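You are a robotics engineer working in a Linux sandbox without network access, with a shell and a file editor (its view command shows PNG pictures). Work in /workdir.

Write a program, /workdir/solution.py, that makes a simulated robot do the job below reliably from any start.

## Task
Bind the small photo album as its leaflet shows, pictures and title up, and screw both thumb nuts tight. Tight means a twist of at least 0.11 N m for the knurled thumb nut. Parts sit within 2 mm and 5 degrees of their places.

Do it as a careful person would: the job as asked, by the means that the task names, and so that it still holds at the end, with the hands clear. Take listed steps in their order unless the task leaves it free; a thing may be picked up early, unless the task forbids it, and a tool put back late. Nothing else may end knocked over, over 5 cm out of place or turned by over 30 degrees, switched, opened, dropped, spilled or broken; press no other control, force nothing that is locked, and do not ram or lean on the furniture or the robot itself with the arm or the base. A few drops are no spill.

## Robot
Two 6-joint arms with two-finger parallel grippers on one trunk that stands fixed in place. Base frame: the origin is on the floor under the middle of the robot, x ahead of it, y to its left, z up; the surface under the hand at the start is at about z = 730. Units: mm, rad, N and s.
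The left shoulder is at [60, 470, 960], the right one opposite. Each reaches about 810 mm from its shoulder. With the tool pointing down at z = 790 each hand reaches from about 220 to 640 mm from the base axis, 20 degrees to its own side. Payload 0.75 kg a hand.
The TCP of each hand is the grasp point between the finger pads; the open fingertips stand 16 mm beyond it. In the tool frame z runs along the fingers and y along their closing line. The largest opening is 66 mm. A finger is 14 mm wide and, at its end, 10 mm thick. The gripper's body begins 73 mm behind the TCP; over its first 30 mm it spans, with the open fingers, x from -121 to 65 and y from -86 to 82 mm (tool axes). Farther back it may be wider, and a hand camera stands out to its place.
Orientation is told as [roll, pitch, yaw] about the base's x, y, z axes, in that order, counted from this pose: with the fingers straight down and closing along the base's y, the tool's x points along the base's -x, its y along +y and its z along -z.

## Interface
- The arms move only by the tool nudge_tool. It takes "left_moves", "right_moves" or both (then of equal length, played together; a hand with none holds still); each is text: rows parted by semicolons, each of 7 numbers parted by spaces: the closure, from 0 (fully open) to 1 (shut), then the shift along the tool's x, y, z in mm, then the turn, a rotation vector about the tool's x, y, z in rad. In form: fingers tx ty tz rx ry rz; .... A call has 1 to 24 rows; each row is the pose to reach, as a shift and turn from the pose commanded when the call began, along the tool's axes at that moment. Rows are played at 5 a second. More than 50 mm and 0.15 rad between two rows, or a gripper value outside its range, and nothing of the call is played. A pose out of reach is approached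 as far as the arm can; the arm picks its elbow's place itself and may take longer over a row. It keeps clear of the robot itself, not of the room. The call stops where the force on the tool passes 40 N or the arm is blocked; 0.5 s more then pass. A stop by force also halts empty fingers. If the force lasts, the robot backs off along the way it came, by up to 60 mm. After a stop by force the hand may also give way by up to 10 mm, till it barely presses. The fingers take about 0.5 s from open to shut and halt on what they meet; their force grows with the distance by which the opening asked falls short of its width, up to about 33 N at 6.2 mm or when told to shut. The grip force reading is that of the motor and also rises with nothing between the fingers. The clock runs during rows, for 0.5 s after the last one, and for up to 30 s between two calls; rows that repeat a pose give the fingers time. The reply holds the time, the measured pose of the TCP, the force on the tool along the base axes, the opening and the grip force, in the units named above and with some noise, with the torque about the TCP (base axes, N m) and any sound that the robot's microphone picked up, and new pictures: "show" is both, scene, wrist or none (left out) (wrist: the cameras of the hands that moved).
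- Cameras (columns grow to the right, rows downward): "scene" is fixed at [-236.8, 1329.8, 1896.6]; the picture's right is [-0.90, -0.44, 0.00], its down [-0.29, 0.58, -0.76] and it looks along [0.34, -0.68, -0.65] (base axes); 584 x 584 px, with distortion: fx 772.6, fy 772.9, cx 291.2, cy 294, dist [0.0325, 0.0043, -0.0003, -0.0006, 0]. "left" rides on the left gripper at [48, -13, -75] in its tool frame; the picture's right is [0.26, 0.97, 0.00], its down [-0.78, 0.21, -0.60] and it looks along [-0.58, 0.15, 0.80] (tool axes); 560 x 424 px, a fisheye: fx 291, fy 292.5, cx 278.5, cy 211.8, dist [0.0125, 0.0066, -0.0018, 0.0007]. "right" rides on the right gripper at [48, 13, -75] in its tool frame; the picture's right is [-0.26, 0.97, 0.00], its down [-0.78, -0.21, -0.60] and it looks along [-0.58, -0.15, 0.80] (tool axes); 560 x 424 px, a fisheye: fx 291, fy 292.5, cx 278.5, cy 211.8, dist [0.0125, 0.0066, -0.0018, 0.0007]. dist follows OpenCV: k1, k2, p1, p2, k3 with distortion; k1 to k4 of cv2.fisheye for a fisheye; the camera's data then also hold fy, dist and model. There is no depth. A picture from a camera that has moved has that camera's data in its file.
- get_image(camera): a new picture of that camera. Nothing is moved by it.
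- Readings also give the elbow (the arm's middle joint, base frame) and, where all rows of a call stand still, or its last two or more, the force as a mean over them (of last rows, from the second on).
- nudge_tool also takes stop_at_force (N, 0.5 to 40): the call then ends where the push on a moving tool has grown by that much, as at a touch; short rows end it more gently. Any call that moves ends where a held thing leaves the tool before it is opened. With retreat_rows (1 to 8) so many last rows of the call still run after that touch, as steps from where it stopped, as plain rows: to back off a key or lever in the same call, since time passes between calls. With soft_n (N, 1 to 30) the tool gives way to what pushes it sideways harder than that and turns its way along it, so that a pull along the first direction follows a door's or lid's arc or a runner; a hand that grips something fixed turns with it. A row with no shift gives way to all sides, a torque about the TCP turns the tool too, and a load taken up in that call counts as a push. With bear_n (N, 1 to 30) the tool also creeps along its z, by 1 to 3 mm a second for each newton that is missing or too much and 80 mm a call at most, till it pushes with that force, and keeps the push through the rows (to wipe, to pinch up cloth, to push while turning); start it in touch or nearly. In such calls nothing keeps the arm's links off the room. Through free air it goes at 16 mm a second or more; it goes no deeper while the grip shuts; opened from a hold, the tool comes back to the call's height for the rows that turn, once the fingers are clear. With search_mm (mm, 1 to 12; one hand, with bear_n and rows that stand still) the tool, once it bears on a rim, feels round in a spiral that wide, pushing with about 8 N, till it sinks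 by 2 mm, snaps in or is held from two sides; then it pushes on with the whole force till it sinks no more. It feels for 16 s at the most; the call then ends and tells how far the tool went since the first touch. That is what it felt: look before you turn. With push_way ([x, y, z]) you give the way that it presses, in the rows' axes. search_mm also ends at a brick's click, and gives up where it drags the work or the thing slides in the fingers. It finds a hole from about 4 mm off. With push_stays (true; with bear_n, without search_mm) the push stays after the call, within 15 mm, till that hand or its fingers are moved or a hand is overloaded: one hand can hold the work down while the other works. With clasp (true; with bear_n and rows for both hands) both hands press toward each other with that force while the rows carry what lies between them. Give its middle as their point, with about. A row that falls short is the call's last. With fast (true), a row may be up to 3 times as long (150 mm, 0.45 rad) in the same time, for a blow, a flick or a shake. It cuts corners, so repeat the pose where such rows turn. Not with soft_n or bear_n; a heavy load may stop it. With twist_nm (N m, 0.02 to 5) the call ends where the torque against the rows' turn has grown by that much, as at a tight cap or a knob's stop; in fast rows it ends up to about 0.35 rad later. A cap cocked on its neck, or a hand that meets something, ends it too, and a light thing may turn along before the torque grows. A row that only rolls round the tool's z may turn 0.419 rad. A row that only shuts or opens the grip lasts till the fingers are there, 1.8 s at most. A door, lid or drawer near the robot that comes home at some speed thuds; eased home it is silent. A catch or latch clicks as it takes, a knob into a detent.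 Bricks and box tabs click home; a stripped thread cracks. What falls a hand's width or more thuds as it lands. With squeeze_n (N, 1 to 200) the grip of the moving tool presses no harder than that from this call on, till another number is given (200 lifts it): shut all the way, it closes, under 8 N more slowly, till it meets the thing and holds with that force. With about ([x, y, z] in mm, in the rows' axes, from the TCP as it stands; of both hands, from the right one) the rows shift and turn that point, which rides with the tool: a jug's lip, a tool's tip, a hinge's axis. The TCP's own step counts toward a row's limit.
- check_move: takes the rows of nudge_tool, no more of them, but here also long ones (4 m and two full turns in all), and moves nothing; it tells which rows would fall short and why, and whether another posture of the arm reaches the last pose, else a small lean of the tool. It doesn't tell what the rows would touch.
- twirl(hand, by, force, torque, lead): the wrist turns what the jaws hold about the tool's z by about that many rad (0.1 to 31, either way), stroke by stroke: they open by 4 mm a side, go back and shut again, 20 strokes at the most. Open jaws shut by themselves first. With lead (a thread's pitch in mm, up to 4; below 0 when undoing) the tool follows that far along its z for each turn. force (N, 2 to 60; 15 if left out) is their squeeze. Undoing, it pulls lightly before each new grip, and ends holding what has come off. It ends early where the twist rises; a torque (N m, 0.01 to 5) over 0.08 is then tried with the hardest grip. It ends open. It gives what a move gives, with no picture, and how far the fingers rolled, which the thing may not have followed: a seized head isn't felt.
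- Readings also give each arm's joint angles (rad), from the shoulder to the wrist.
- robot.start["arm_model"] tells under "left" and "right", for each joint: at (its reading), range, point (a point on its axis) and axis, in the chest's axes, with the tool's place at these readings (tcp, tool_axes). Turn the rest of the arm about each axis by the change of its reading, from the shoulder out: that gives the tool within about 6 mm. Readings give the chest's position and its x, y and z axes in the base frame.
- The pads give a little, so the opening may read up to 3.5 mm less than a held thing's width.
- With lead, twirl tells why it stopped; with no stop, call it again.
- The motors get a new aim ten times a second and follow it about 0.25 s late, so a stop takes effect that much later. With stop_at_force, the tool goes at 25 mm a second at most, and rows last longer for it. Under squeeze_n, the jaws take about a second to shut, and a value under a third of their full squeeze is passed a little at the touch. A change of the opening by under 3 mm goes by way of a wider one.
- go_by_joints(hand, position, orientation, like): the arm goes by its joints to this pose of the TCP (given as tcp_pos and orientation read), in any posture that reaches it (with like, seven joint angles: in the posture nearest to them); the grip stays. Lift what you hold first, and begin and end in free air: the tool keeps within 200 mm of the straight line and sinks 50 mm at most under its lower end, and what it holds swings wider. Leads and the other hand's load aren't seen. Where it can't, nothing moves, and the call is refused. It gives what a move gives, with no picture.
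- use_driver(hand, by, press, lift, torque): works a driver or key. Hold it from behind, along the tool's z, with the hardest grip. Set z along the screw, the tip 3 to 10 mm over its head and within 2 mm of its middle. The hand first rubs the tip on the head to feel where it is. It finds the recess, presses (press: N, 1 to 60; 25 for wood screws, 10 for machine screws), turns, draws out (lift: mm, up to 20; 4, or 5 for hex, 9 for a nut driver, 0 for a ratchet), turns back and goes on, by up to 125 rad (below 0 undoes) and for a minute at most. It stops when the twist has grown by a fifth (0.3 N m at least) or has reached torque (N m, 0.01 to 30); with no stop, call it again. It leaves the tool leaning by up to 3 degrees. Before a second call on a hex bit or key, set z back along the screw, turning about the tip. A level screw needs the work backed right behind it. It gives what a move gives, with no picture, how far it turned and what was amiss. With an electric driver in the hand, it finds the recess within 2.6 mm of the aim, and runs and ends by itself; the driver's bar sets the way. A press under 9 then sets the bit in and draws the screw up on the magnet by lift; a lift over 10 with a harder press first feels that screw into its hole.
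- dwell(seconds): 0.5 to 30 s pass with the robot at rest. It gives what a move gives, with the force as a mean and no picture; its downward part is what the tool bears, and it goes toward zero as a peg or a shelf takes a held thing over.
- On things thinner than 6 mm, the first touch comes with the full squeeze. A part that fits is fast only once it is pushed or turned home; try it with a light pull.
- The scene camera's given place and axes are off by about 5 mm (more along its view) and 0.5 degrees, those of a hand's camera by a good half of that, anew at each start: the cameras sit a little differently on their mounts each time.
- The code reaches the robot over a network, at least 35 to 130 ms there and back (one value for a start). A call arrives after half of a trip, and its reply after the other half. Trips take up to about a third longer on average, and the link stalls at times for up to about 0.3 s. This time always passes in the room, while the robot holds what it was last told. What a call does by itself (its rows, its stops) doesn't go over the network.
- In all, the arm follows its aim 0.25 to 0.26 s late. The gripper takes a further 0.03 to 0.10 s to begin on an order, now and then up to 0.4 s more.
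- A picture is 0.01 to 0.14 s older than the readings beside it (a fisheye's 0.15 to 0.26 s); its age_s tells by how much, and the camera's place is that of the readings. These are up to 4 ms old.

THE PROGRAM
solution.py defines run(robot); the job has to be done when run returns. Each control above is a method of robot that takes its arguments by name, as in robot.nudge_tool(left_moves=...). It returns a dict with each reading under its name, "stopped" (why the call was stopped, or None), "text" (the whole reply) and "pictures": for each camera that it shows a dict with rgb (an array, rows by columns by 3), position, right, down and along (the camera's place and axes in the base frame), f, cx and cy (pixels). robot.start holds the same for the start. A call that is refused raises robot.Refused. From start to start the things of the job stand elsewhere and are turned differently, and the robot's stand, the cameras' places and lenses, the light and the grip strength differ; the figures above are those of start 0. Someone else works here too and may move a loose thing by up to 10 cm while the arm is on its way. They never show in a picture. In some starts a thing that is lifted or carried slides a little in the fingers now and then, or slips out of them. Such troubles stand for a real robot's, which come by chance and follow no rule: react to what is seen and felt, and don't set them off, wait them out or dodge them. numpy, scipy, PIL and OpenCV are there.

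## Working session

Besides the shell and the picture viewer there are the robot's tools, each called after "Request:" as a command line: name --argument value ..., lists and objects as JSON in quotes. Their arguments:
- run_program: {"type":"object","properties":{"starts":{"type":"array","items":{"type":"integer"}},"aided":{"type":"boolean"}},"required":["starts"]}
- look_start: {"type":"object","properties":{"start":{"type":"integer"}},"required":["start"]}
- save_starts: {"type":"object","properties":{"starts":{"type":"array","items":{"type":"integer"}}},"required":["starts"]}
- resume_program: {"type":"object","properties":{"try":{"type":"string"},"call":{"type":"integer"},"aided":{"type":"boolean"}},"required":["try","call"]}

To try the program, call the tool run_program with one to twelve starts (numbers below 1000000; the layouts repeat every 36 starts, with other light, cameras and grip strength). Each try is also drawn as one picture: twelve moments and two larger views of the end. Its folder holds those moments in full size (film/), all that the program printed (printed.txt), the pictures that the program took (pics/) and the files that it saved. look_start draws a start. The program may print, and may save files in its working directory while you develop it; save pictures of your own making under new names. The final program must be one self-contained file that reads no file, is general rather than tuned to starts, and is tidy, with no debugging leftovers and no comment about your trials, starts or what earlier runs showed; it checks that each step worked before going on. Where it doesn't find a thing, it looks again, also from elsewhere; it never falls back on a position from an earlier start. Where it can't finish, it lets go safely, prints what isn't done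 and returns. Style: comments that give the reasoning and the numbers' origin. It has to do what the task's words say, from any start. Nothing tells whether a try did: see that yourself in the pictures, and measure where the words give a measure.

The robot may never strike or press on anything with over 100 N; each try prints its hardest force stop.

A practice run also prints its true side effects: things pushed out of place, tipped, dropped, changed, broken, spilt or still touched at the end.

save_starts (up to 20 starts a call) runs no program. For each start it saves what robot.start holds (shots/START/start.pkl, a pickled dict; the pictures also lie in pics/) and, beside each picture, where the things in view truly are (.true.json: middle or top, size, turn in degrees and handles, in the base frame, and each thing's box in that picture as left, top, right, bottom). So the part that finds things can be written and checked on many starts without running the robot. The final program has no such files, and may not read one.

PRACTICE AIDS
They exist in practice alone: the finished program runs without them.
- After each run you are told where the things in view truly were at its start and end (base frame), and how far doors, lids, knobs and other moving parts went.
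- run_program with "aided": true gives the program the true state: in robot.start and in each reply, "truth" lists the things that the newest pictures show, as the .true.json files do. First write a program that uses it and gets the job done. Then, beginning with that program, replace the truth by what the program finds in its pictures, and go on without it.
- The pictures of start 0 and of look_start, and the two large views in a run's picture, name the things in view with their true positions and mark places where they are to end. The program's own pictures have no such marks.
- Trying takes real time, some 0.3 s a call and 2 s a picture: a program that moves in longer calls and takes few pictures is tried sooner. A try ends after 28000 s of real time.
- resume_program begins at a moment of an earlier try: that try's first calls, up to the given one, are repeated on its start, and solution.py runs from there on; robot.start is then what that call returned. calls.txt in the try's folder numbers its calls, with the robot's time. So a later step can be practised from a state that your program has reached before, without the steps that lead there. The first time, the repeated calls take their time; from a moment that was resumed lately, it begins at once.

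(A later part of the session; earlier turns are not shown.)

```bash
cd /workdir; cat src/h_scene.py
```

```text
# ----------------------------------------------------------------------------------- the scene

PARTS_LEVEL = 747.0     # most parts lie on a rest, with their upper side at about this height
UNMOVED = spread(1.5, 1.5, 1, 0.02, 0.012, 0.015)       # how a part seems to move between postures


def shown(view, colour, points):
    """How likely each point is to show a material, and whether the picture holds it at all."""
    pixels = view.pixels(points).reshape(1, -1, 2)
    return sample(view.colour(colour), pixels)[0], sample(view.clear, pixels)[0] > 0


def share_shown(views, colour, points):
    likes, seen = np.hstack([shown(view, colour, points) for view in views])
    return (likes * seen).sum() / max(seen.sum(), len(points) / 5)


def plausible(fit):
    """Whether a part could rest there; the leaflet's drawings stand upright and higher."""
    lean = abs(fit.pose[2, 0]) if fit.shape is SPACER_STRIP else lean_of(fit.pose)
    return 715 < fit.pose[2, 3] < 800 and (fit.shape is NUT or lean < 0.7)


def sightings_in(view, shapes):
    """What a picture shows of these kinds of parts. The finds stay with the picture."""
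    unsought = [shape for shape in shapes if shape not in view.sightings]
    plan = Plan(view, PARTS_LEVEL) if unsought else None
    for shape in unsought:
        view.sightings[shape] = [Sighting(fit) for fit in find_in_view(shape, plan)
                                 if plausible(fit)]
    return [sighting for shape in shapes for sighting in view.sightings[shape]]


def jig_shown(view, place):
    """How clearly a picture shows pine around the back cover and posts on it, if it lies so."""
    rim = np.vstack([patch(190, 0, middle=(0, 42 * a)) for a in (-1, 1)])
    posts = [np.array([(x, HOLE_Y, z) for z in range(10, 33, 2)]) for x in (-HOLE_X, HOLE_X)]
    return (share_shown([view], "pine", carry(place, rim))
            * min(share_shown([view], "brass", carry(place, post)) for post in posts)) ** 2


def landmarks(views):
    """Sightings of the covers and pages, for a calibration; as yet they may differ by 45 mm."""
    shapes, chosen = [BACK_COVER, FRONT_COVER, *PAGES], []
    finds = [(view, sighting) for view in views for sighting in sightings_in(view, shapes)]
    for shape in shapes:
        own = sorted(((view, s, s.place()) for view, s in finds if s.key is shape),
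                     key=lambda find: find[1].support)
        votes = np.array([jig_shown(view, place) if shape is BACK_COVER else sighting.support
                          for view, sighting, place in own])
        if len(own) and votes.max() > 0.05:
            agree = np.array([[np.linalg.norm((a - b)[:2, 3]) < 45 and a[:3, 0] @ b[:3, 0] > 0.9
                               for *_, a in own] for *_, b in own])
            best = itertools.compress(own, agree[np.argmax(agree @ votes)])
            chosen += {view: sighting for view, sighting, _ in best}.values()
    return chosen


class Ground:
    """Where the pictures have shown free table and pine wood; newer pictures outweigh older."""

    CELL = 3.0
    SPOTS = grid(np.arange(100, 790, CELL), np.arange(-520, 680, CELL))

    def __init__(self):
        self.free, self.pine, self.table = np.zeros((3, *self.SPOTS.shape[:2]), np.float32)

    def add(self, view):
        eye = view.pose[:3, 3] - (0, 0, TABLE)
        slant = np.linalg.norm(self.SPOTS[..., :2] - eye[:2], axis=2) / eye[2]
        trust = np.clip(1.4 - slant, 0, 0.7)        # none beyond 55 degrees off the plumb
        for height in (TABLE + 15, TABLE + 1):      # a rest's top and foot
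            pixels = view.pixels(self.SPOTS + (0, 0, height))
            weight = trust * sample(view.clear, pixels)
            pine, bare = (sample(view.colour(name), pixels) for name in ("pine", "bare"))
            self.pine += weight * bare * (pine - 2 * (bare - pine) - self.pine) / 2
        self.free += weight * (sample(view.colour("table"), pixels) - self.free)
        # The table is what lies between the larger patches of its wood.
        wood = cv2.findNonZero(np.uint8(cv2.blur(self.free, (9, 9)) > 0.6))
        if wood is not None:
            cv2.fillConvexPoly(self.table, cv2.convexHull(wood), 1)

    def cells(self, points):
        """The indices of the cells that hold these points."""
        index = np.int32((points[..., :2] - self.SPOTS[0, 0, :2]) / self.CELL + 0.5)
        return tuple(np.clip(index[..., 1 - k], 0, self.free.shape[k] - 1) for k in (0, 1))

    def rests(self, jig):
        """Pose and length of each rest: the rectangle that takes in most pine and least table."""
        pine, found = self.pine * self.table, []
        pine[self.cells(carry(jig, patch(260, 104, step=2)))] = -0.3
        for length in REST_LENGTHS:
            size = (round(length / self.CELL) | 1, round(REST_WIDTH / self.CELL) | 1)
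            best, place = 0.1 * size[0] * size[1], None
            for turned, place_of in turned_maps(pine, pine > 0.3, self.SPOTS, (self.CELL,) * 2,
                                                (40, 16), 1.5):
                _, score, _, cell = cv2.minMaxLoc(box_sum(turned, size))
                if score > best:
                    best, place = score, raised(place_of(*cell), TABLE)
            if place is not None:
                found.append((place, length))
                pine[self.cells(carry(place, patch(length + 12, REST_WIDTH + 12, step=2)))] = -0.3
        return found


def same_spot(shape, place, other):
    if shape is NUT:
        return np.linalg.norm((place - other)[:2] @ (0, 0, NUT_HEIGHT / 2, 1)) < 14
    return overlap(place, other, shape.width) > 0.45


class Part:
    """A loose part as it was last seen."""

    def __init__(self, shape, place):
        self.shape, self.support = shape, 0
        self.seen = False       # by the latest pictures
        self.laid = False       # where it lies, by the robot
        self.riders = []        # the parts that came up with it when it was lifted
        self.put_at(place)

    def put_at(self, place):
        self.pose, self.covariance, self.views = place, spread(5, 5, 5, 0.1, 0.1, 0.1), []

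    def take_over(self, fit):
        """Adopts a new fit, but keeps the pictures that showed the part better."""
        before = self.middle
        self.pose, self.covariance, self.seen = fit.pose, fit.covariance, True
        moved = np.linalg.norm(self.middle - before)
        if moved > 5 or fit.support > 0.4 * self.support:
            self.support, self.views = fit.support, fit.views
        self.laid = self.laid and moved < 20

    @property
    def middle(self):
        return carry(self.pose, (0, 0, self.shape.height / 2))

    @property
    def may_be_rolled(self):
        """Whether a spacer may lean sideways, which the pictures hardly show.

        Rolled by over 11 degrees, its diagonal, it turns on in the jaws and levers the posts over.
        Only one that rests on two different heights can lie so, unless it was laid there with care.
        """
        pitch, roll = abs(self.pose[2, :2])
        return self.shape is SPACER_STRIP and not self.laid and (pitch > 0.035 or roll > 0.26)

    def is_at(self, place):
        return same_spot(self.shape, place, self.pose)

    def gap_over(self, points):
        """How far the part's underside is above each point; NaN where it isn't above or below."""
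        up = self.pose[2, :3]
        own = carry(inverse(self.pose), points)
        gaps = -own[:, 2] / up[2]
        inside = (abs(own + gaps[:, None] * up)[:, :2] < (LENGTH / 2, self.shape.width / 2)).all(1)
        return np.where(inside, gaps, np.nan)

    def meets(self, other):
        """Whether the two overlap as seen from above."""
        return other is not self and any(
            np.isfinite(flat.gap_over(carry(part.pose, part.shape.top(3)))).any()
            for flat, part in ((self, other), (other, self)) if flat.shape is not NUT)

    def is_wedged_in(self, page):
        """Whether this is a spacer that runs over a page's board and on under its photos."""
        if self.shape is not SPACER_STRIP or not page.shape.is_page:
            return False
        if self in page.riders and page in self.riders:
            return True
        points = carry(self.pose, patch(LENGTH - 4, 6, SPACER, 2))
        x, y, _ = carry(inverse(page.pose), points).T
        board, photos = (points[(abs(x) < 80) & (low < y) & (y < high)]
                         for low, high in ((13, 27), (-24, 5)))
        return (len(board) > 15 and len(photos) > 40 and bool(self.views)
                and share_shown(self.views, "grey", board) > 0.6
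                and share_shown(self.views, "grey", photos) < 0.2)

    def lies_on(self, other):
        """Whether this part is in the way of lifting another."""
        if not self.meets(other):
            return False
        if self.is_wedged_in(other) or other.is_wedged_in(self):
            return self.shape.is_page
        if self in other.riders or other in self.riders:
            return self in other.riders
        if self.shape is NUT:
            return other.gap_over(self.middle[None])[0] < 0
        points = carry(other.pose, other.shape.top(3) * (1, 1, 0.5))
        gaps = self.gap_over(points) + self.shape.thickness / 2
        shared = np.isfinite(gaps)
        if shared.sum() < 3:
            return False
        evidence = np.clip(gaps[shared].mean() / 5, -1, 1)
        # Where a spacer meets a leaf, the colour tells better than the heights which is on top.
        for spacer, leaf, sign in ((self, other, 1), (other, self, -1)):
            if spacer.shape is SPACER_STRIP and leaf.shape not in (SPACER_STRIP, NUT):
                for view in spacer.views:
                    grey, seen = shown(view, "grey", points[shared])
                    evidence += sign * ((2 * grey - 1) * seen).sum() / (len(grey) + 40)
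        return evidence > 0


class Scene:
    """The jig, the rests and the parts that are not yet on the posts."""

    def __init__(self, jig):
        self.jig = flat_pose(*jig[:2, 3], JIG_TOP, yaw_of(jig))
        self.ground, self.rests, self.parts = Ground(), [], []
        self.stacked = []       # the leaves on the posts
        self.nutted = {}        # for each post that has a nut, by its x: whether that is tight

    @property
    def stack_height(self):
        """The height at which the next leaf will rest; a spacer is as thick as the photos."""
        return COVER + sum(shape.thickness for shape in self.stacked)

    @property
    def next_shape(self):
        return (LEAVES + [NUT])[len(self.stacked)]

    @property
    def free_post(self):
        return -HOLE_X if HOLE_X in self.nutted else HOLE_X

    def seats(self, shape):
        """The poses in which a part of this kind is in its place, if its turn were now."""
        if shape is NUT:
            return [self.post(self.free_post) @ flat_pose(0, 0, -NUT_SINKS, yaw)
                    for yaw in np.arange(12) * np.pi / 6]
        seat = self.jig @ pose((0, HOLE_Y - shape.hole_y, self.stack_height))
        return [seat, seat @ HALF_TURN] if shape is SPACER_STRIP else [seat]

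    def post(self, x):
        """The pose of a post's tip."""
        return self.jig @ pose((x, HOLE_Y, POST_TOP))

    def offsets(self, shape, place):
        """For each hole of a part at this pose: its distance from its post, and its height over
        the place where it belongs."""
        seat = min(self.seats(shape), key=lambda seat: -seat[:3, 0] @ place[:3, 0])
        misses = carry(place, shape.holes) - carry(seat, shape.holes)
        return np.linalg.norm(misses[:, :2], axis=1), misses[:, 2]

    def is_threaded(self, shape, place):
        """Whether the part whose turn it is has the posts through its holes, if it lies so."""
        aside, above = self.offsets(shape, place)
        if shape is NUT:    # one that stands beside the post is 8 mm from it at least
            return shape is self.next_shape and aside[0] < 6 and above[0] < NUT_SINKS + 2
        return (shape is self.next_shape and aside.max() < 3 and place[2, 2] > 0.95
                and -5 < above.min() and above.max() < POST_TOP - self.stack_height - 3)

    def is_over_seat(self, part):
        """Whether a loose part reaches over the stack."""
        points = carry(inverse(self.jig), carry(part.pose, part.shape.top()))
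        over = (abs(points[:, :2]) < (LENGTH / 2 + 2, LEAF_WIDTH / 2 + 2)).all(1)
        return (over & (points[:, 2] > self.stack_height + 1)).any()

    def surface(self, without):
        """Points, a millimetre apart, on the upper side of everything but one part."""
        fixtures = [(raised(self.jig, TABLE - JIG_TOP), JIG)]
        fixtures += [(place, rest_patches(length)) for place, length in self.rests]
        points = [carry(place, patch(length, width, height, 1, middle))
                  for place, patches in fixtures for length, width, height, middle in patches]
        # Beside a spacer the photos of the page below stand as high as the spacer will.
        top = self.stacked[-1] if self.stacked else BACK_COVER
        top = PAGES[0] if top.is_page else BACK_COVER
        things = [(top, raised(self.jig, self.stack_height - top.thickness))]
        things += [(NUT, self.post(x)) for x in self.nutted]
        things += [(part.shape, part.pose) for part in self.parts if part is not without]
        return np.vstack(points + [carry(place, shape.top(1)) for shape, place in things])

    def wedge_in(self, part):
        """The spacer, if any, that is stuck in a part."""
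        return next((other for other in self.parts if other.is_wedged_in(part)), None)

    def burden_of(self, part):
        """The first part, if any, that lies on a part or on the spacer that is stuck in it."""
        wedge = self.wedge_in(part)
        return next((other for other in self.parts if other is not part
                     and (other.lies_on(part) or wedge and other.lies_on(wedge))), None)

    def rider(self, part, lifted, view):
        """The neighbour, if any, that has come up with a part that is now at the pose `lifted`."""
        for other in filter(part.meets, self.parts):
            up, down = (Fit(other.shape, [view], move @ other.pose, spread(4, 4, 4, 0.1, 0.1, 0.05))
                        for move in (lifted @ inverse(part.pose), np.eye(4)))
            say('  rider?', other.shape.name, 'up %.0f %.2f down %.0f %.2f' % (up.support, up.share, down.support, down.share))  # dbg
            if (believable(up) and up.share > 0.45 and up.support > 1.3 * down.support
                    and not other.is_wedged_in(part)):
                return other
        return None

    def of(self, shape):
        return [part for part in self.parts if part.shape is shape]

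    def update(self, views):
        """Takes in new pictures, made with empty hands."""
        shapes, due = dict.fromkeys(LEAVES[len(self.stacked):] + [NUT]), self.next_shape
        for view in views:
            self.ground.add(view)
            sightings_in(view, shapes)
        self.rests = self.ground.rests(self.jig)
        parts = [part for shape in shapes for part in self.revise(shape, views)]
        if due in BLANKS and not any(part.shape is due and part.seen for part in parts):
            if blanks := self.revise(BLANKS[due], views):
                parts = blanks + [part for part in parts if part.shape is not due]
        self.parts = [part for part in parts if not self.is_mirage(part, parts)]

    def revise(self, shape, views):
        """The parts of one kind: those that the pictures confirm or at least don't rule out."""
        known, fits, found = self.of(shape), [], []
        finds = [(view, sighting) for view in views for sighting in sightings_in(view, [shape])]
        for view, sighting in sorted(finds, key=lambda find: -find[1].support):
            guess = sighting.place()
            on_table = self.ground.table[self.ground.cells(guess[:3, 3])]
            if on_table and not any(same_spot(shape, guess, fit.pose) for _, fit in fits):
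                fit = confirmed(shape, views, guess, first_doubt(view, guess), shape is NUT)
                fits += [(fit.support, fit)] if fit else []
        # What is known of a part counts too, unless a fresh find explains the pictures better.
        for part in known:
            part.seen = False
            fit = confirmed(shape, views, part.pose, part.covariance + UNMOVED)
            fits += [(1.2 * fit.support, fit)] if fit else []
        for _, fit in sorted(fits, key=lambda entry: -entry[0]):
            if not any(part.is_at(fit.pose) for part in found):
                found.append(next((part for part in known
                                   if part.is_at(fit.pose) and part not in found),
                                  Part(shape, fit.pose)))
                found[-1].take_over(fit)
        unseen = [part for part in known if part not in found
                  and not any(other.is_at(part.pose) for other in found)
                  and share_shown(views, "bare", carry(part.pose, shape.core)) < 0.35 + 0.3 * (shape is NUT)]
        parts = sorted(found, key=lambda part: -part.support) + unseen
        return parts if shape in (SPACER_STRIP, NUT) else parts[:1]

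    def is_mirage(self, part, parts):
        """Whether a find is a part that is in its place already, or a spot in a photo."""
        if part.shape is SPACER_STRIP and self.stacked:
            top = self.seats(SPACER_STRIP)[0]
            below = part.middle[2] < top[2, 3] - 1 or self.stacked[-1] is SPACER_STRIP
            aside = np.linalg.norm(carry(inverse(top), part.middle)[1:])
            return below and part.is_at(top) and aside < 9
        if part.shape is NUT:
            on_post = any(part.is_at(self.post(x)) for x in self.nutted)
            around = part.middle + ring(6) * 6
            return on_post or any((leaf.gap_over(around) > -PAGE_PHOTOS).all()
                                  for leaf in parts if leaf.shape.is_page)
        return False


def confirmed(shape, views, guess, doubt, any_way_up=False):
    """A fit to the four pictures that show a spot best, if two of them bear it out."""
    def worth(view):
        seen = shown(view, "bare", carry(guess, shape.top(10)))[1].mean()
        return seen / np.linalg.norm(view.pose[:3, 3] - guess[:3, 3]) ** 2 if seen > 0.25 else 0

    views = sorted(filter(worth, views), key=worth)[-4:]
    if len(views) < 2:
        return None
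    fit = Fit(shape, views, guess, doubt)
    if any_way_up and believable(fit):
        fit = fit_nut(views, fit.pose)
    least = (8, 0.5) if shape is NUT else (12, 0.25)
    agreeing = sum(w.sum() > least[0] and w.mean() > least[1] for w in fit.weights if len(w))
    solid = share_shown(views, "bare", carry(fit.pose, shape.core)) < 0.2
    if shape.is_blank:      # photos or a title would take up two fifths of one half
        halves = [carry(fit.pose, patch(150, 24, shape.thickness, middle=(0, y))) for y in (-9, 9)]
        solid = all(share_shown(views, shape.colour, half) > 0.8 for half in halves)
    return fit if believable(fit) and plausible(fit) and agreeing >= 2 and solid else None
```

```bash
cd /workdir; cat src/i_planning.py; cat exp/w5.py
```

```text
# ------------------------------------------------------------------------------------ planning
# A hold is a part's pose in the tool's axes. Choices are weighed by costs without a unit.

GRIP_DEPTH = 2.5            # how far the fingertips reach below a leaf where there is room
NUT_DEPTH = 5.5             # and beyond the middle of a nut's head
TILTS = np.radians(np.arange(-30, 51, 5))       # beyond these the gripper's body meets the table
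REGRASP_COST = 4.0          # of laying a part down somewhere better and taking it again
STAND_FRONT, STAND_TOP = 184.0, 847.0           # the robot's own stand, with a margin
# The hand's outermost points: the ends of the fingers' rail, the camera, the bracket opposite
# to it and the fingers' backs.
HAND = np.array([(x, side * y, z) for side in (-1, 1) for x, y, z in (
    (10, 86, -73), (-10, 86, -73), (65, 15, -73), (65, 15, -100), (-110, 20, -88),
    (-125, 20, -125), (-24, 30, -38), (10, 45, -55), (-10, 45, -55))], float)


def opening_for(shape):
    """Five millimetres to spare on each side, as far as the gripper opens."""
    return min(FULL_OPENING, shape.width + 10)


def spots_of(places, points):
    """The same points carried by each of several poses."""
    turned = np.asarray(points, float) @ places[..., :3, :3].swapaxes(-1, -2)
    return turned + places[..., None, :3, 3]


def tilt_of(tools):
    return np.arctan2(-tools[..., 2, 0], -tools[..., 2, 2])


def reach_costs(arm, tools):
    """An arm's cost for each pose; it is endless where the hand would meet the robot's stand."""
    points = spots_of(tools, HAND)
    meets = ((points[..., 0] < STAND_FRONT) & (points[..., 2] < STAND_TOP)).any(-1)
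    return np.where(meets, np.inf, arm.kinematics.stretch(tools))


class Relief:
    """The heights of all that the hand must keep clear of, with 2 mm to spare all round."""

    CELL = 1.5
    CORNER, SIZE = np.array([0.0, -600.0]), np.array([600, 900])
    BODY = patch(180, 164, -73, 26, middle=(-28, 0))        # the gripper's, from its description

    def __init__(self, scene, without, floor=TABLE):
        points = scene.surface(without)
        points = points[np.argsort(points[:, 2])]
        heights = np.full(self.SIZE, floor, np.float32)
        heights[self.cells(points)] = points[:, 2]
        self.heights, self.wide, self.broad = (cv2.dilate(heights, np.ones((cells, cells)))
                                               for cells in (3, 9, 17))

    def cells(self, points):
        index = np.clip(np.int32((points[..., :2] - self.CORNER) / self.CELL), 0, self.SIZE - 1)
        return index[..., 0], index[..., 1]

    def under(self, points):
        return self.heights[self.cells(points)]

    def lift(self, tools, shape=None, wide=False):
        """How far the tool must rise from each pose to grip or free a part there, or stay shut.

        With `wide` the fingers keep 6 mm away from things.
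        """
        held, inner = (shape.width / 2, opening_for(shape) / 2) if shape else (0, 0)
        finger = [(x, y, FINGERTIP) for x in (-7, 0, 7)
                  for y in (held, inner, inner + 5, inner + 9.5)]
        finger += [(x, inner + y, FINGERTIP - rise) for rise in (12, 40)
                   for x in (-7 - 0.35 * rise, 0, 8 + 0.2 * rise) for y in (0, 9.5 + 0.5 * rise)]
        fingers = spots_of(tools, np.vstack([finger, np.multiply(finger, (1, -1, 1))]))
        body = spots_of(tools, self.BODY)
        below = (self.wide if wide else self.heights)[self.cells(fingers)]
        return np.maximum((below - fingers[..., 2]).max(1, initial=0),
                          (self.broad[self.cells(body)] - body[..., 2]).max(1) + 3)


# Across a leaf, with the camera toward either end, at any offset from the middle and any tilt.
LEAF_GRASPS = np.array([flip @ tool_pose(offset, 0, 0, 0, tilt) @ pose((0, 0, -FINGERTIP))
                        for flip in (np.eye(4), HALF_TURN) for offset in range(-75, 76, 10)
                        for tilt in TILTS])


def rolled(place, angle, height=0.0):
    """A leaf's pose, turned about a line along it."""
    return place @ pose((0, 0, height), (angle, 0, 0)) @ pose((0, 0, -height))


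def grip_frame(part):
    """A part's pose as the hand takes it. A spacer is too narrow to tell its roll."""
    if part.shape is not SPACER_STRIP:
        return part.pose
    return rolled(part.pose, -np.arctan2(*part.pose[2, 1:3]), SPACER / 2)


def leaf_grasps(part, relief):
    """Poses of the tool at a leaf or spacer, what each lacks of the full depth, and its cost."""
    shape, place = part.shape, grip_frame(part)
    # The hand leans sideways as the leaf does, or 3 degrees less so that its lower finger gets
    # deeper. Gripped more askew, a leaf turns onto its edge in the jaws.
    eases = (0, -0.05 * np.sign(place[2, 1])) if abs(place[2, 1]) > 0.05 else (0,)
    frames = np.repeat([rolled(place, ease) for ease in eases], len(LEAF_GRASPS), axis=0)
    tools = frames @ np.tile(LEAF_GRASPS, (len(eases), 1, 1))
    corners = [(x, side * shape.width / 2, FINGERTIP) for side in (-1, 1) for x in (-7, 7)]
    higher_tip = spots_of(inverse(place) @ tools, corners)[..., 2].reshape(-1, 2, 2).min(2).max(1)
    tools[:, :3, 3] -= frames[:, :3, 2] * (higher_tip + GRIP_DEPTH)[:, None]
    lift = relief.lift(tools, shape)
    tools[:, :3, 3] += frames[:, :3, 2] * lift[:, None]
    # Under 1.5 mm of bite a grasp grows doubtful; on a page the photos' edge may still catch.
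    lacking = np.maximum(0, lift - GRIP_DEPTH - (shape.thickness - 1.5))
    return tools, lift, (0.15 * lift + (0.4 if shape.is_page else 2.0) * lacking ** 1.5
                         + 0.12 * np.minimum(relief.lift(tools, shape, wide=True), 5))


def nut_grasps(part, relief):
    """Poses of the tool at a nut's head. The jaws close across the axis of one that leans."""
    axis, asides = part.pose[:3, 2], np.array([-3.5, 0, 3.5])
    yaws = np.arange(24) * np.pi / 12
    if lean_of(part.pose) > 0.3:
        yaws = np.arctan2(axis[1], axis[0]) + np.array([0, np.pi])
    tools = np.array([tool_pose(*carry(part.pose, (0, 0, NUT_HEAD)), yaw, tilt)
                      @ pose((aside, 0, NUT_DEPTH - FINGERTIP))
                      for yaw in yaws for tilt in TILTS for aside in asides])
    lift = relief.lift(tools, NUT)
    tools[:, 2, 3] += lift
    # Laid down at the utmost tilt, the nut should stand nearly upright.
    tilts = tilt_of(inverse(part.pose) @ tools)
    return tools, lift, ((lift / 2.5) ** 2 + abs(np.resize(asides, len(tools))) / 3
                         + abs(tilts - np.clip(tilts, TILTS[0], TILTS[-1])) / 0.05)


def seating_costs(arm, shape, grasps, seats, relief, leeway=1.0):
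    """What it costs to bring a part to each seat (rows) with each grasp (in the part's axes).

    Also returns how far above its seat it must be let go, which is little for a leaf: one that
    falls down the posts tends to wedge. A spacer is let go over the photos beside it.
    """
    tools = (np.array(seats)[:, None] @ grasps).reshape(-1, 4, 4)
    lift = relief.lift(tools, shape)
    tilt = tilt_of(tools)
    limit = {SPACER_STRIP: 3.0, NUT: -3.5}.get(shape, 0.0) + 4 * leeway
    possible = ((lift < limit) & (abs(tools[:, 2, 1]) < 0.09 * leeway)
                & (abs(tilt - 0.1) < 0.45 + 0.1 * leeway))
    costs = np.where(possible, reach_costs(arm, tools) + (tilt / 0.38) ** 2, np.inf)
    return costs.reshape(len(seats), -1), lift.reshape(len(seats), -1)


def offset_of(grasps):
    """How far from a leaf's middle the fingertips are, toward the camera's end."""
    return spots_of(grasps, [(0, 0, FINGERTIP)])[..., 0, 0] * -np.sign(grasps[..., 1, 1])


def offset_costs(shape, grasps):
    """Best is an offset of 20 mm: then the camera sees both holes of a held leaf."""
    leeway = {SPACER_STRIP: 30, NUT: np.inf}.get(shape, 45)
    return ((offset_of(grasps) - 20) / leeway) ** 2


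def failure_costs(tools, failures):
    """Poses near one at which the hand has failed are shunned."""
    apart = [np.linalg.norm((tools - failure)[:, :3, 1:] * (60, 20, 1), axis=(1, 2))
             for failure in failures]
    return sum(3 * np.exp(-(distance / 20) ** 2) for distance in apart)


def reaches_from_above(arm, tool):
    return arm.reaches(tool, backed(tool, 100))


class Grasp:
    """The cheapest way to take a part: straight to its seat or, failing that, to lay it down.

    A hand that is `poised` over the part stays there unless another grasp is clearly better.
    """

    def __init__(self, scene, arms, part, seats, failures, poised=None):
        self.part, self.wedge, self.cost = part, scene.wedge_in(part), np.inf
        self.wanted = bool(seats) and not part.may_be_rolled and not self.wedge
        shape, relief = part.shape, Relief(scene, part)
        tools, lifts, costs = (nut_grasps if shape is NUT else leaf_grasps)(part, relief)
        costs = costs + failure_costs(tools, failures)
        grasps = inverse(grip_frame(part)) @ tools
        awkward = offset_costs(shape, grasps) + (tilt_of(tools) / 0.9) ** 2
        if shape.is_blank:      # it is to tip over, so it is taken by its end and from beyond it
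            awkward = np.minimum(((offset_of(grasps) - 65) / 15) ** 2
                                 + ((tilt_of(tools) - 0.8) / 0.2) ** 2, 2 * REGRASP_COST + awkward)
        if self.wedge:          # the page is to be turned upright, square to the hand
            awkward += (tilt_of(tools) / 0.25) ** 2
        options = []
        for arm in arms:
            taking = costs + reach_costs(arm, tools)
            if poised:
                apart = np.linalg.norm((tools - poised.tool)[:, :3] * (40, 40, 40, 1), axis=(1, 2))
                taking += np.where(arm is poised.arm, np.minimum(apart / 40, 0.8), 0.8)
            ways = [(None, REGRASP_COST * bool(seats) + awkward / 2)]
            if self.wanted:
                ways += zip(seats, seating_costs(arm, shape, grasps, seats, relief)[0] + awkward)
            options += [(taking[i] + cost[i], arm, seat, i) for seat, cost in ways
                        for i in np.flatnonzero(taking + cost < 60)]
        reaches = functools.cache(lambda arm, i: reaches_from_above(arm, tools[i]))
        for total, arm, seat, i in sorted(options, key=lambda option: option[0])[:600]:
            if reaches(arm, i) and (seat is None or reaches_from_above(arm, seat @ grasps[i])):
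                self.cost, self.arm, self.tool, self.lift = total, arm, tools[i], lifts[i]
                self.direct = seat is not None  # dbg
                break

    def stations(self, scene):
        """Where the hand looks at the part from, on its way down."""
        height = max(40, Relief(scene, None).lift(self.tool[None], FRONT_COVER)[0] + 15)
        return backed(self.tool, height + 55), backed(self.tool, height)


class Pull:
    """The cheapest way to draw a leaf from where the hand can't straddle it.

    That is close to the robot's stand or far out. The shut fingers reach in at a slant, hook
    behind the leaf and go by `way`, toward the middle of the table.
    """

    def __init__(self, scene, arms, part, failures):
        # Heights are off by a millimetre or two, but the table is never above what lies on it.
        place, half = grip_frame(part), part.shape.width / 2
        self.part, self.cost, relief = part, np.inf, Relief(scene, part, min(TABLE, place[2, 3]))
        across, lengths = unit(np.cross(place[:3, 0], (0, 0, 1))), np.arange(0, 91, 5.0)
        # A page is pulled more unwillingly than a spacer, since it may plough under others.
        effort = (2 if part.shape is SPACER_STRIP else 3) * REGRASP_COST
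        # Hooked at its middle, a leaf slides as it lies and needs room all along. Hooked near an
        # end, it turns, and its other end swings back toward the table's edge: a second choice.
        hooks = [(0, 0, np.linspace(-85, 85, 35))]
        hooks += itertools.product((-75, -60, -45, 45, 60, 75), (-0.4, 0, 0.4), [None])
        # A roll about the fingers gets the last joint away from the end of its range.
        for (offset, swerve, edge), roll, side, tilt in itertools.product(
                hooks, (0, -0.3, 0.3), (-1, 1), (0.55, 0.7)):
            back = carry(place, (offset, side * half, 0))
            front = carry(place, [(x, -side * half, 0) for x in ([offset] if offset else edge)])
            way = turn((0, 0, swerve)) @ across * side
            hook = back - across * side * (6 + 10 * abs(swerve)) - (0, 0, GRIP_DEPTH)
            tool = (tool_pose(*hook, np.arctan2(way[1], way[0]), tilt) @ pose(rotation=(0, 0, roll))
                    @ pose((-7, 0, -FINGERTIP)))
            lifts = relief.lift(np.array([pose(way * length) @ tool for length in lengths]))
            ahead = relief.under(front + (lengths + 3)[:, None, None] * way)
            count = np.cumprod((lifts < GRIP_DEPTH + 2 + 5 * abs(roll))
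                               & (ahead < front[:, 2] + 4).all(1)).sum()
            if count < 5 or not scene.ground.table[scene.ground.cells(hook)]:
                continue
            tool, way = raised(tool, lifts[:count].max()), way * lengths[count - 1]
            for arm in arms:
                middle = (380, scene.jig[1, 3] + 0.3 * arm.kinematics.shoulder[1])
                before, after = (np.linalg.norm(spot[:2] - middle) for spot in (back, back + way))
                cost = (effort + after / 200 + (after - before) / 25
                        + abs(swerve) + tilt + 2 * abs(roll) + 2 * bool(offset)
                        + (reach_costs(arm, tool[None]) + failure_costs(tool[None], failures))[0])
                if (after < before - 10 and cost < self.cost
                        and arm.reaches(tool, pose(way) @ tool, tool @ pose((0, 0, -150)))):
                    self.cost, self.arm, self.tool, self.way = cost, arm, tool, way

    def stations(self, scene):
        """The fingers go in along their own length, which passes under the edge of the stand."""
        return self.tool @ pose((0, 0, -150)), self.tool @ pose((0, 0, -95))


def plan_seating(scene, arm, part, hold, seats=None):
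    """The seat for a held part and the height over it at which to let go; None if none suits."""
    seats, grasp = seats or scene.seats(part.shape), inverse(hold)
    costs, lifts = seating_costs(arm, part.shape, grasp[None], seats, Relief(scene, part), 1.8)
    return next(((seats[i], lifts[i, 0]) for i in np.argsort(costs[:, 0])
                 if costs[i, 0] < np.inf and reaches_from_above(arm, seats[i] @ grasp)), None)


def resting_places(scene, shape, relief):
    """Level poses in which a part can lie, on free table or across a rest, and their costs."""
    ground = scene.ground
    free = (ground.free > 0.5) & (relief.under(ground.SPOTS) == TABLE)
    room = cv2.distanceTransform(cv2.medianBlur(np.uint8(free), 3), cv2.DIST_L2, 3) * ground.CELL
    spots = ground.SPOTS[::4, ::4][room[::4, ::4] > shape.width / 2 + 12] + (0, 0, TABLE)
    places = np.tile([flat_pose(0, 0, 0, yaw) for yaw in np.arange(24) * np.pi / 12],
                     (len(spots), 1, 1))
    places[:, :3, 3] = np.repeat(spots, 24, axis=0)
    outline = patch(shape.length, shape.width, step=12)
    spare = room[ground.cells(spots_of(places, outline))].min(1, initial=99)
    places, costs = places[spare > 7], 18 / np.minimum(spare[spare > 7], 30)
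    # Rails give the fingers room to reach below a leaf. Laid over one rail only, it tips by some
    # degrees until its other end is on the table.
    across = [(rest @ flat_pose(x, y, RAIL_HEIGHT, np.radians(side * 90 + skew)), abs(y) / 70)
              for rest, length in scene.rests for side in (-1, 1) for skew in (-30, -15, 0, 15, 30)
              for y in (-100, -80, -12, 0, 12, 80, 100) for x in np.arange(-length, length, 8)
              if abs(x) + 60 * abs(np.tan(np.radians(skew))) + shape.width / 4 + 15 < length / 2]
    if across and shape is not NUT:
        across, tipping = map(np.array, zip(*across))
        around = spots_of(across, patch(shape.length + 10, shape.width + 10, step=8))
        clear = (np.isin(relief.under(around) - TABLE, (0, REST_BOARD, RAIL_HEIGHT)).all(1)
                 & (ground.table[ground.cells(around)].mean(1) > 0.9))
        places, costs = np.vstack([places, across[clear]]), np.r_[costs, tipping[clear]]
    return places, costs + np.linalg.norm(places[:, :2, 3] - scene.jig[:2, 3], axis=1) / 300


def plan_parking(scene, arms, arm, part, grasp):
    """Where to lay a held part down so that it can be taken to its seat from there.

    `grasp` is the tool's pose in the part's axes. Returns the part's pose as it is let go.
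    """
    shape, relief = part.shape, Relief(scene, part)
    places, costs = resting_places(scene, shape, relief)
    costs += reach_costs(arm, places @ grasp)
    order = np.argsort(costs)[:min(4000, np.isfinite(costs).sum())]
    places, costs = places[order], costs[order]
    # The next grasps that would do, reckoned with the fingertips as low as the part's underside.
    nexts = np.array([flip @ tool_pose(offset * (shape is not NUT), 0, 7 * abs(np.sin(tilt)), 0, tilt)
                      @ pose((0, 0, -FINGERTIP)) for flip in (np.eye(4), HALF_TURN)
                      for offset in (20, 40) for tilt in TILTS[2:-2:2]])
    onward = np.full(len(places), 2 * REGRASP_COST)
    for other in arms:
        seating = seating_costs(other, shape, nexts, scene.seats(shape), relief)[0].min(0)
        onward = np.minimum(onward, (reach_costs(other, places[:, None] @ nexts) + seating
                                     + offset_costs(shape, nexts)).min(1, initial=np.inf))
    lifts = relief.lift(places @ grasp, shape)
    for i in np.argsort(costs + onward + lifts / 8)[:400]:
        place = raised(places[i], lifts[i])
        if reaches_from_above(arm, place @ grasp):
            return place
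    return None


def plan_turning(scene, arm, part, grasp):
    """Where a held leaf can stand on its far end, 20 degrees past upright, and tip over.

    It falls between the open fingers and, if it is held by its end and from beyond it, past the
    hand. Returns the tool's pose and the spot where the leaf will lie, or None.
    """
    if offset_of(grasp) < 40 or tilt_of(grasp) < 0.45:
        return None
    places, costs = resting_places(scene, part.shape, Relief(scene, part))
    costs[places[:, 2, 3] > TABLE] = np.inf
    end = (LENGTH / 2, 0, 0)
    tools = (places @ pose(end, (0, -np.radians(110), 0)) @ pose(end)
             @ (HALF_TURN if grasp[1, 1] > 0 else np.eye(4)) @ grasp)
    costs = 3 * costs + reach_costs(arm, tools)     # room counts most, since the leaf may skid
    for i in np.argsort(costs)[:min(1000, np.isfinite(costs).sum())]:
        # With the forearm rolled by over 2 rad, the hand would swing wide on its way there.
        if arm.reaches(tools[i], raised(tools[i], 120)) and abs(arm.joints_for(tools[i])[3]) < 2:
            return tools[i], places[i, :3, 3]
    return None


def choose(scene, arms, failures, poised=None):
    """The next move: the part whose turn it is or else what lies on it or over its seat."""
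    shape, options = scene.next_shape, []
    in_the_way = [part for part in scene.parts if scene.is_over_seat(part)]
    for part in scene.of(shape) or scene.of(BLANKS.get(shape)):
        first, moves = (in_the_way + [part])[0], 0
        while moves < 3 and (upper := scene.burden_of(first)):
            first, moves = upper, moves + 1
        due = first.shape is shape and all(other is first for other in in_the_way)
        plan = Grasp(scene, arms, first, scene.seats(shape) * due, failures, poised)
        if plan.cost > 2 * REGRASP_COST and first.shape is not NUT:
            plan = min(plan, Pull(scene, arms, first, failures), key=lambda plan: plan.cost)
        # A part with few edges found may be half hidden, or not there at all.
        doubtful = part.support < 60 and shape is not NUT
        options.append((plan.cost + 10 * moves + 2 * doubtful, plan))
    cost, plan = min(options, key=lambda option: option[0], default=(np.inf, None))
    return plan if cost < np.inf else None
import sys; sys.path.insert(0,'/workdir/exp')
from off import *
np.set_printoptions(precision=2,suppress=True,linewidth=200)
import time
for k,(c,x,y,yaw) in lib.KNOWN.items():
    w=flat_pose(x,y,0.5,np.radians(yaw))
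    for sh in ([],[way for way in ring(24) if abs(way @ w[:3, 0]) < 0.65]):
        t=time.time(); d=Draw(w,tool_pose(-np.sign(covered(w).mean(0)[0])*30,0,14,0),sh)
        print(k,'pivot',d.pivot[:2],'way',d.way[:2],d.length,'F %.1f'%(33*d.force),'H',d.holding[0,3],'B',d.helping[:2,3],'at %.0f'%np.linalg.norm((d.helping-w)[:2,3]),'secs %.0f'%(d.length/(33*d.force*.0055)),'%.1f s'%(time.time()-t))
```

```bash
cd /workdir; ls exp runs | tr '\n' ' '; cat exp/ratchet_old.py | head -60; cat exp/x7.py
```

```text
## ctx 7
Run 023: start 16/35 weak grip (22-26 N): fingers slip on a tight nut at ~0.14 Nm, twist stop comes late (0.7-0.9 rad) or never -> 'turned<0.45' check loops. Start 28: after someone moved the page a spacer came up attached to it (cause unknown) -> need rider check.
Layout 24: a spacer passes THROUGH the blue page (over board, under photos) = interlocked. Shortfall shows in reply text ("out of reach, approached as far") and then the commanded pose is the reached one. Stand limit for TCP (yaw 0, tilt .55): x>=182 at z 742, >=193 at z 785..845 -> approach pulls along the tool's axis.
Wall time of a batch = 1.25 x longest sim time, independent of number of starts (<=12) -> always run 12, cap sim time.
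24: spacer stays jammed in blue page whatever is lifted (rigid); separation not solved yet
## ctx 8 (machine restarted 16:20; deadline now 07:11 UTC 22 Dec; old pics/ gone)
Wrote: screw (2 torque stops, 0.125), Pull stations along axis, shortfall -> Stopped, rider check, work/leave. src_023 = copy of sources before that.
exp: ba.py base.py cal10.pkl cal12.pkl cal19.pkl cal2.pkl cal23.pkl cal24.pkl cal25.pkl cal27.pkl cal28.pkl cal35.pkl cal5.pkl cal7.pkl cam.py col.pkl ds.py fing.pkl fing.py fing0.pkl fing1.pkl fing2.py fing3.py fr.py fr2.py fr3.py hard.py k1.py k2.py kfit.py kfit2.py kin.py l1.py lay.py mock.py o1 o2 off.py p1.py p2.py ratchet_old.py rp.py t1.py t10.py t11.py t12.py t13.py t14.py t15.py t16.py t17.py t18.py t19.py t2.py t20.py t21.py t22.py t23.py t24.py t25.py t26.py t27.py t28.py t29.py t3.py t4.py t5.py t6.py t7.py t8.py t9.py topple_hook.txt tq.py w1.py w5.py w6.py w7.py w8.py x1.py x2.py x3.py x4.py x5.py x6.py x7.py x8.py  runs: 003_start0 004_start0 004_start27 004_start8 005_start10 005_start12 005_start19 005_start2 005_start23 005_start24 005_start25 005_start27 005_start28 005_start35 005_start5 005_start7 006_start0 006_start8 007_start8 008_start3 009_start0 010_start0 011_start0 012_start0 013_start0 014_start0 015_start0 016_start0 017_start7 018_start7 019_start4 020_start10 020_start11 020_start3 020_start6 021_start6 022_start10 022_start11 022_start3 022_start6 023_start10 023_start16 023_start2 023_start23 023_start24 023_start28 023_start35 023_start7 024_start7 025_start24 026_start0 026_start1 026_start12 026_start13 026_start14 026_start15 026_start4 026_start5 026_start6 026_start7 026_start8 026_start9 027_start10 027_start16 027_start17 027_start18 027_start19 027_start2 027_start20 027_start21 027_start23 027_start25 027_start3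 027_start8 028_start100 028_start19 028_start20 028_start24 028_start28 028_start55 028_start56 028_start60 028_start64 028_start91 028_start92 028_start96 029_start11 029_start22 029_start26 029_start27 029_start28 029_start29 029_start30 029_start31 029_start32 029_start33 029_start34 029_start35 030_start127 030_start128 030_start132 030_start135 030_start136 030_start140 030_start141 031_start128 # -------------------------------------------------------------------- a spacer stuck in a page
# A spacer may be jammed between a page's board and its photos. It then takes about 29 N to draw
# out, and the pads slip at under 20 N. But like a cork it yields to a lighter pull while it is
# being turned. So the hands work it out in the air, with the page upright between them.

STICKING, TENSION = 29.0, 13.0
FOLDED, UNFOLDED = np.radians((65, 112))    # the spacer's angles to the page that clear the fingers
BITE = 12.0                                 # how far the fingertips reach past what they hold
PARTING_SPOT = (430, 0, 930)                # midway between the shoulders, clear of everything


class Wedge:
    """How a spacer runs through a page, and where two hands hold the pair; in the page's axes.

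    The spacer's x points to the end that is drawn. The page is held toward its `end`, 1 or -1.
    """

    def __init__(self, spacer, end=None):
        self.spacer = flat_pose(*spacer[:2, 3], 0.5, yaw_of(spacer))
        along = self.spacer[:3, 0]
        # It turns about the middle of what the photos cover, and resists with STICKING * radius.
        points = carry(self.spacer, patch(LENGTH, SPACER_WIDTH, SPACER / 2, 2))
        covered = np.clip(points, (-81, -27, PAGE_BOARD), (81, 8.5, PAGE_BOARD))
        apart = np.linalg.norm(points - covered, axis=1)
        covered = covered[apart < apart.min() + 2]
        self.pivot, self.radius = covered.mean(0), 7 + 1.7 * np.linalg.norm(covered.std(0))
        self.end = end or np.copysign(1, -self.pivot[0])
        self.angle, self.sense = np.arccos(self.end * along[0]), np.copysign(1, self.end * along[1])
        # The hands face each other: one comes from the photos' side and one from the back.
        room = max(60, 30 + 70 / abs(np.tan(self.angle)))
        self.holding = tool_pose(np.clip(self.pivot[0] + self.end * room, -72, 72), 0,
                                 PAGE_BOARD / 2 + FINGERTIP - BITE, np.pi * (self.end < 0))
        lever = min(75, carry(inverse(self.spacer), self.pivot)[0] + 95)
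        self.helping = self.spacer @ pose((lever, 0, SPACER / 2 + BITE - FINGERTIP))

    @classmethod
    def between(cls, page, spacer):
        """From two parts; the spacer's end that stands out farther is the one to be drawn."""
        place = inverse(page.pose) @ spacer.pose
        return cls(max((place, place @ HALF_TURN), key=lambda end: abs(end[1] @ (85, 0, 0, 1))))

    def turned(self, angle, shift=0.0):
        move = pose(self.pivot + shift, (0, 0, self.sense * (angle - self.angle)))
        return Wedge(move @ pose(-self.pivot) @ self.spacer, self.end)


def plan_parting(holder, helper, hold, wedge):
    """An upright pose for a held page at which both hands can work, or None."""
    upright = pose(PARTING_SPOT, (-np.copysign(np.pi / 2, holder.kinematics.shoulder[1]), 0, 0))
    stages = [wedge, wedge.turned(FOLDED), wedge.turned(UNFOLDED)]
    grasps = {holder: [inverse(hold), *(stage.holding for stage in stages)],
              helper: [wedge.helping @ pose((0, 0, -90)), *(stage.helping for stage in stages)]}
    pair = np.vstack([PAGES[0].top(90), carry(wedge.spacer, SPACER_STRIP.top(90))])
    options = []
    for yaw in np.arange(24) * np.pi / 12:
        place = upright @ flat_pose(0, 0, 0, yaw) @ pose(-wedge.pivot)
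        joints = [[arm.kinematics.joints_for(place @ grasp) for grasp in grasps[arm]]
                  for arm in grasps]
        if any(each is None for own in joints for each in own):
            continue
def restore(robot, name, call):
    robot = Tap(robot, call)
    arms = [Arm(robot, h) for h in ('left', 'right')]
    cal, jig = pickle.load(open('/workdir/runs/%s/cal.pkl' % name, 'rb'))
    for a, (e, c) in zip(arms, cal):
        a.kinematics.errors, a.cast, a.closure = e, c, 1.0
        a.take_aim()
    e = [e for e in pickle.load(open('/workdir/runs/%s/log.pkl' % name, 'rb')) if e['n'] <= call][-1]
    A, B = arms if e['holder'] == 'left' else arms[::-1]
    p = Parting(A, B, e['hold'], Wedge(e['wedge']), A.tool @ e['hold'])
    p.grip = e['grip']
    return p


def state(p, tag, r=None):
    A, B = p.holder, p.helper
    r = r or A.last
    A.read(r); B.read(r)
    page = p.page; W = carry(page, p.wedge.pivot); Rm = page[:3, :3].T
    out = []
    for arm, sg in ((A, 1), (B, -1)):
        F = sg * np.array(r[arm.side + '_wrist_force']); T = sg * np.array(r[arm.side + '_ft_torque'])
        out += ['F', (Rm @ F).round(0), 'Mw %.1f' % (Rm @ (T + np.cross(arm.tool[:3, 3] - W, F) / 1000))[2]]
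    say(tag, 't %.0f' % r['time'], 'rel', show(inverse(page) @ B.tool @ p.grip)[[0, 1, 2, 5]], *out, A.opening, B.opening)


def load(p, F, rows=6):
    A, B = p.holder, p.helper
    line = unit((B.tool - A.tool)[:3, 3])
    moves = {}
    for arm, sg in ((A, -1), (B, 1)):
        aims = arm.aims_against([arm.tool] * 3, [(B.tool[:3, 3], line * F, np.zeros(3))] * 3, sg)
        moves[arm] = list(np.linspace(arm.aim, aims[-1], rows + 1)[1:]) + [aims[-1]] * 2
    command(moves)


def run(robot):
    p = restore(robot, '030_start128', 88)
    peek(p); state(p, 'start')
    for F in (12, 18, 24):
        load(p, F); state(p, 'load %d' % F)
        for _ in range(3):
            state(p, '  dwell', p.holder.robot.dwell(seconds=20))
        load(p, 0); peek(p); state(p, 'relaxed')
```

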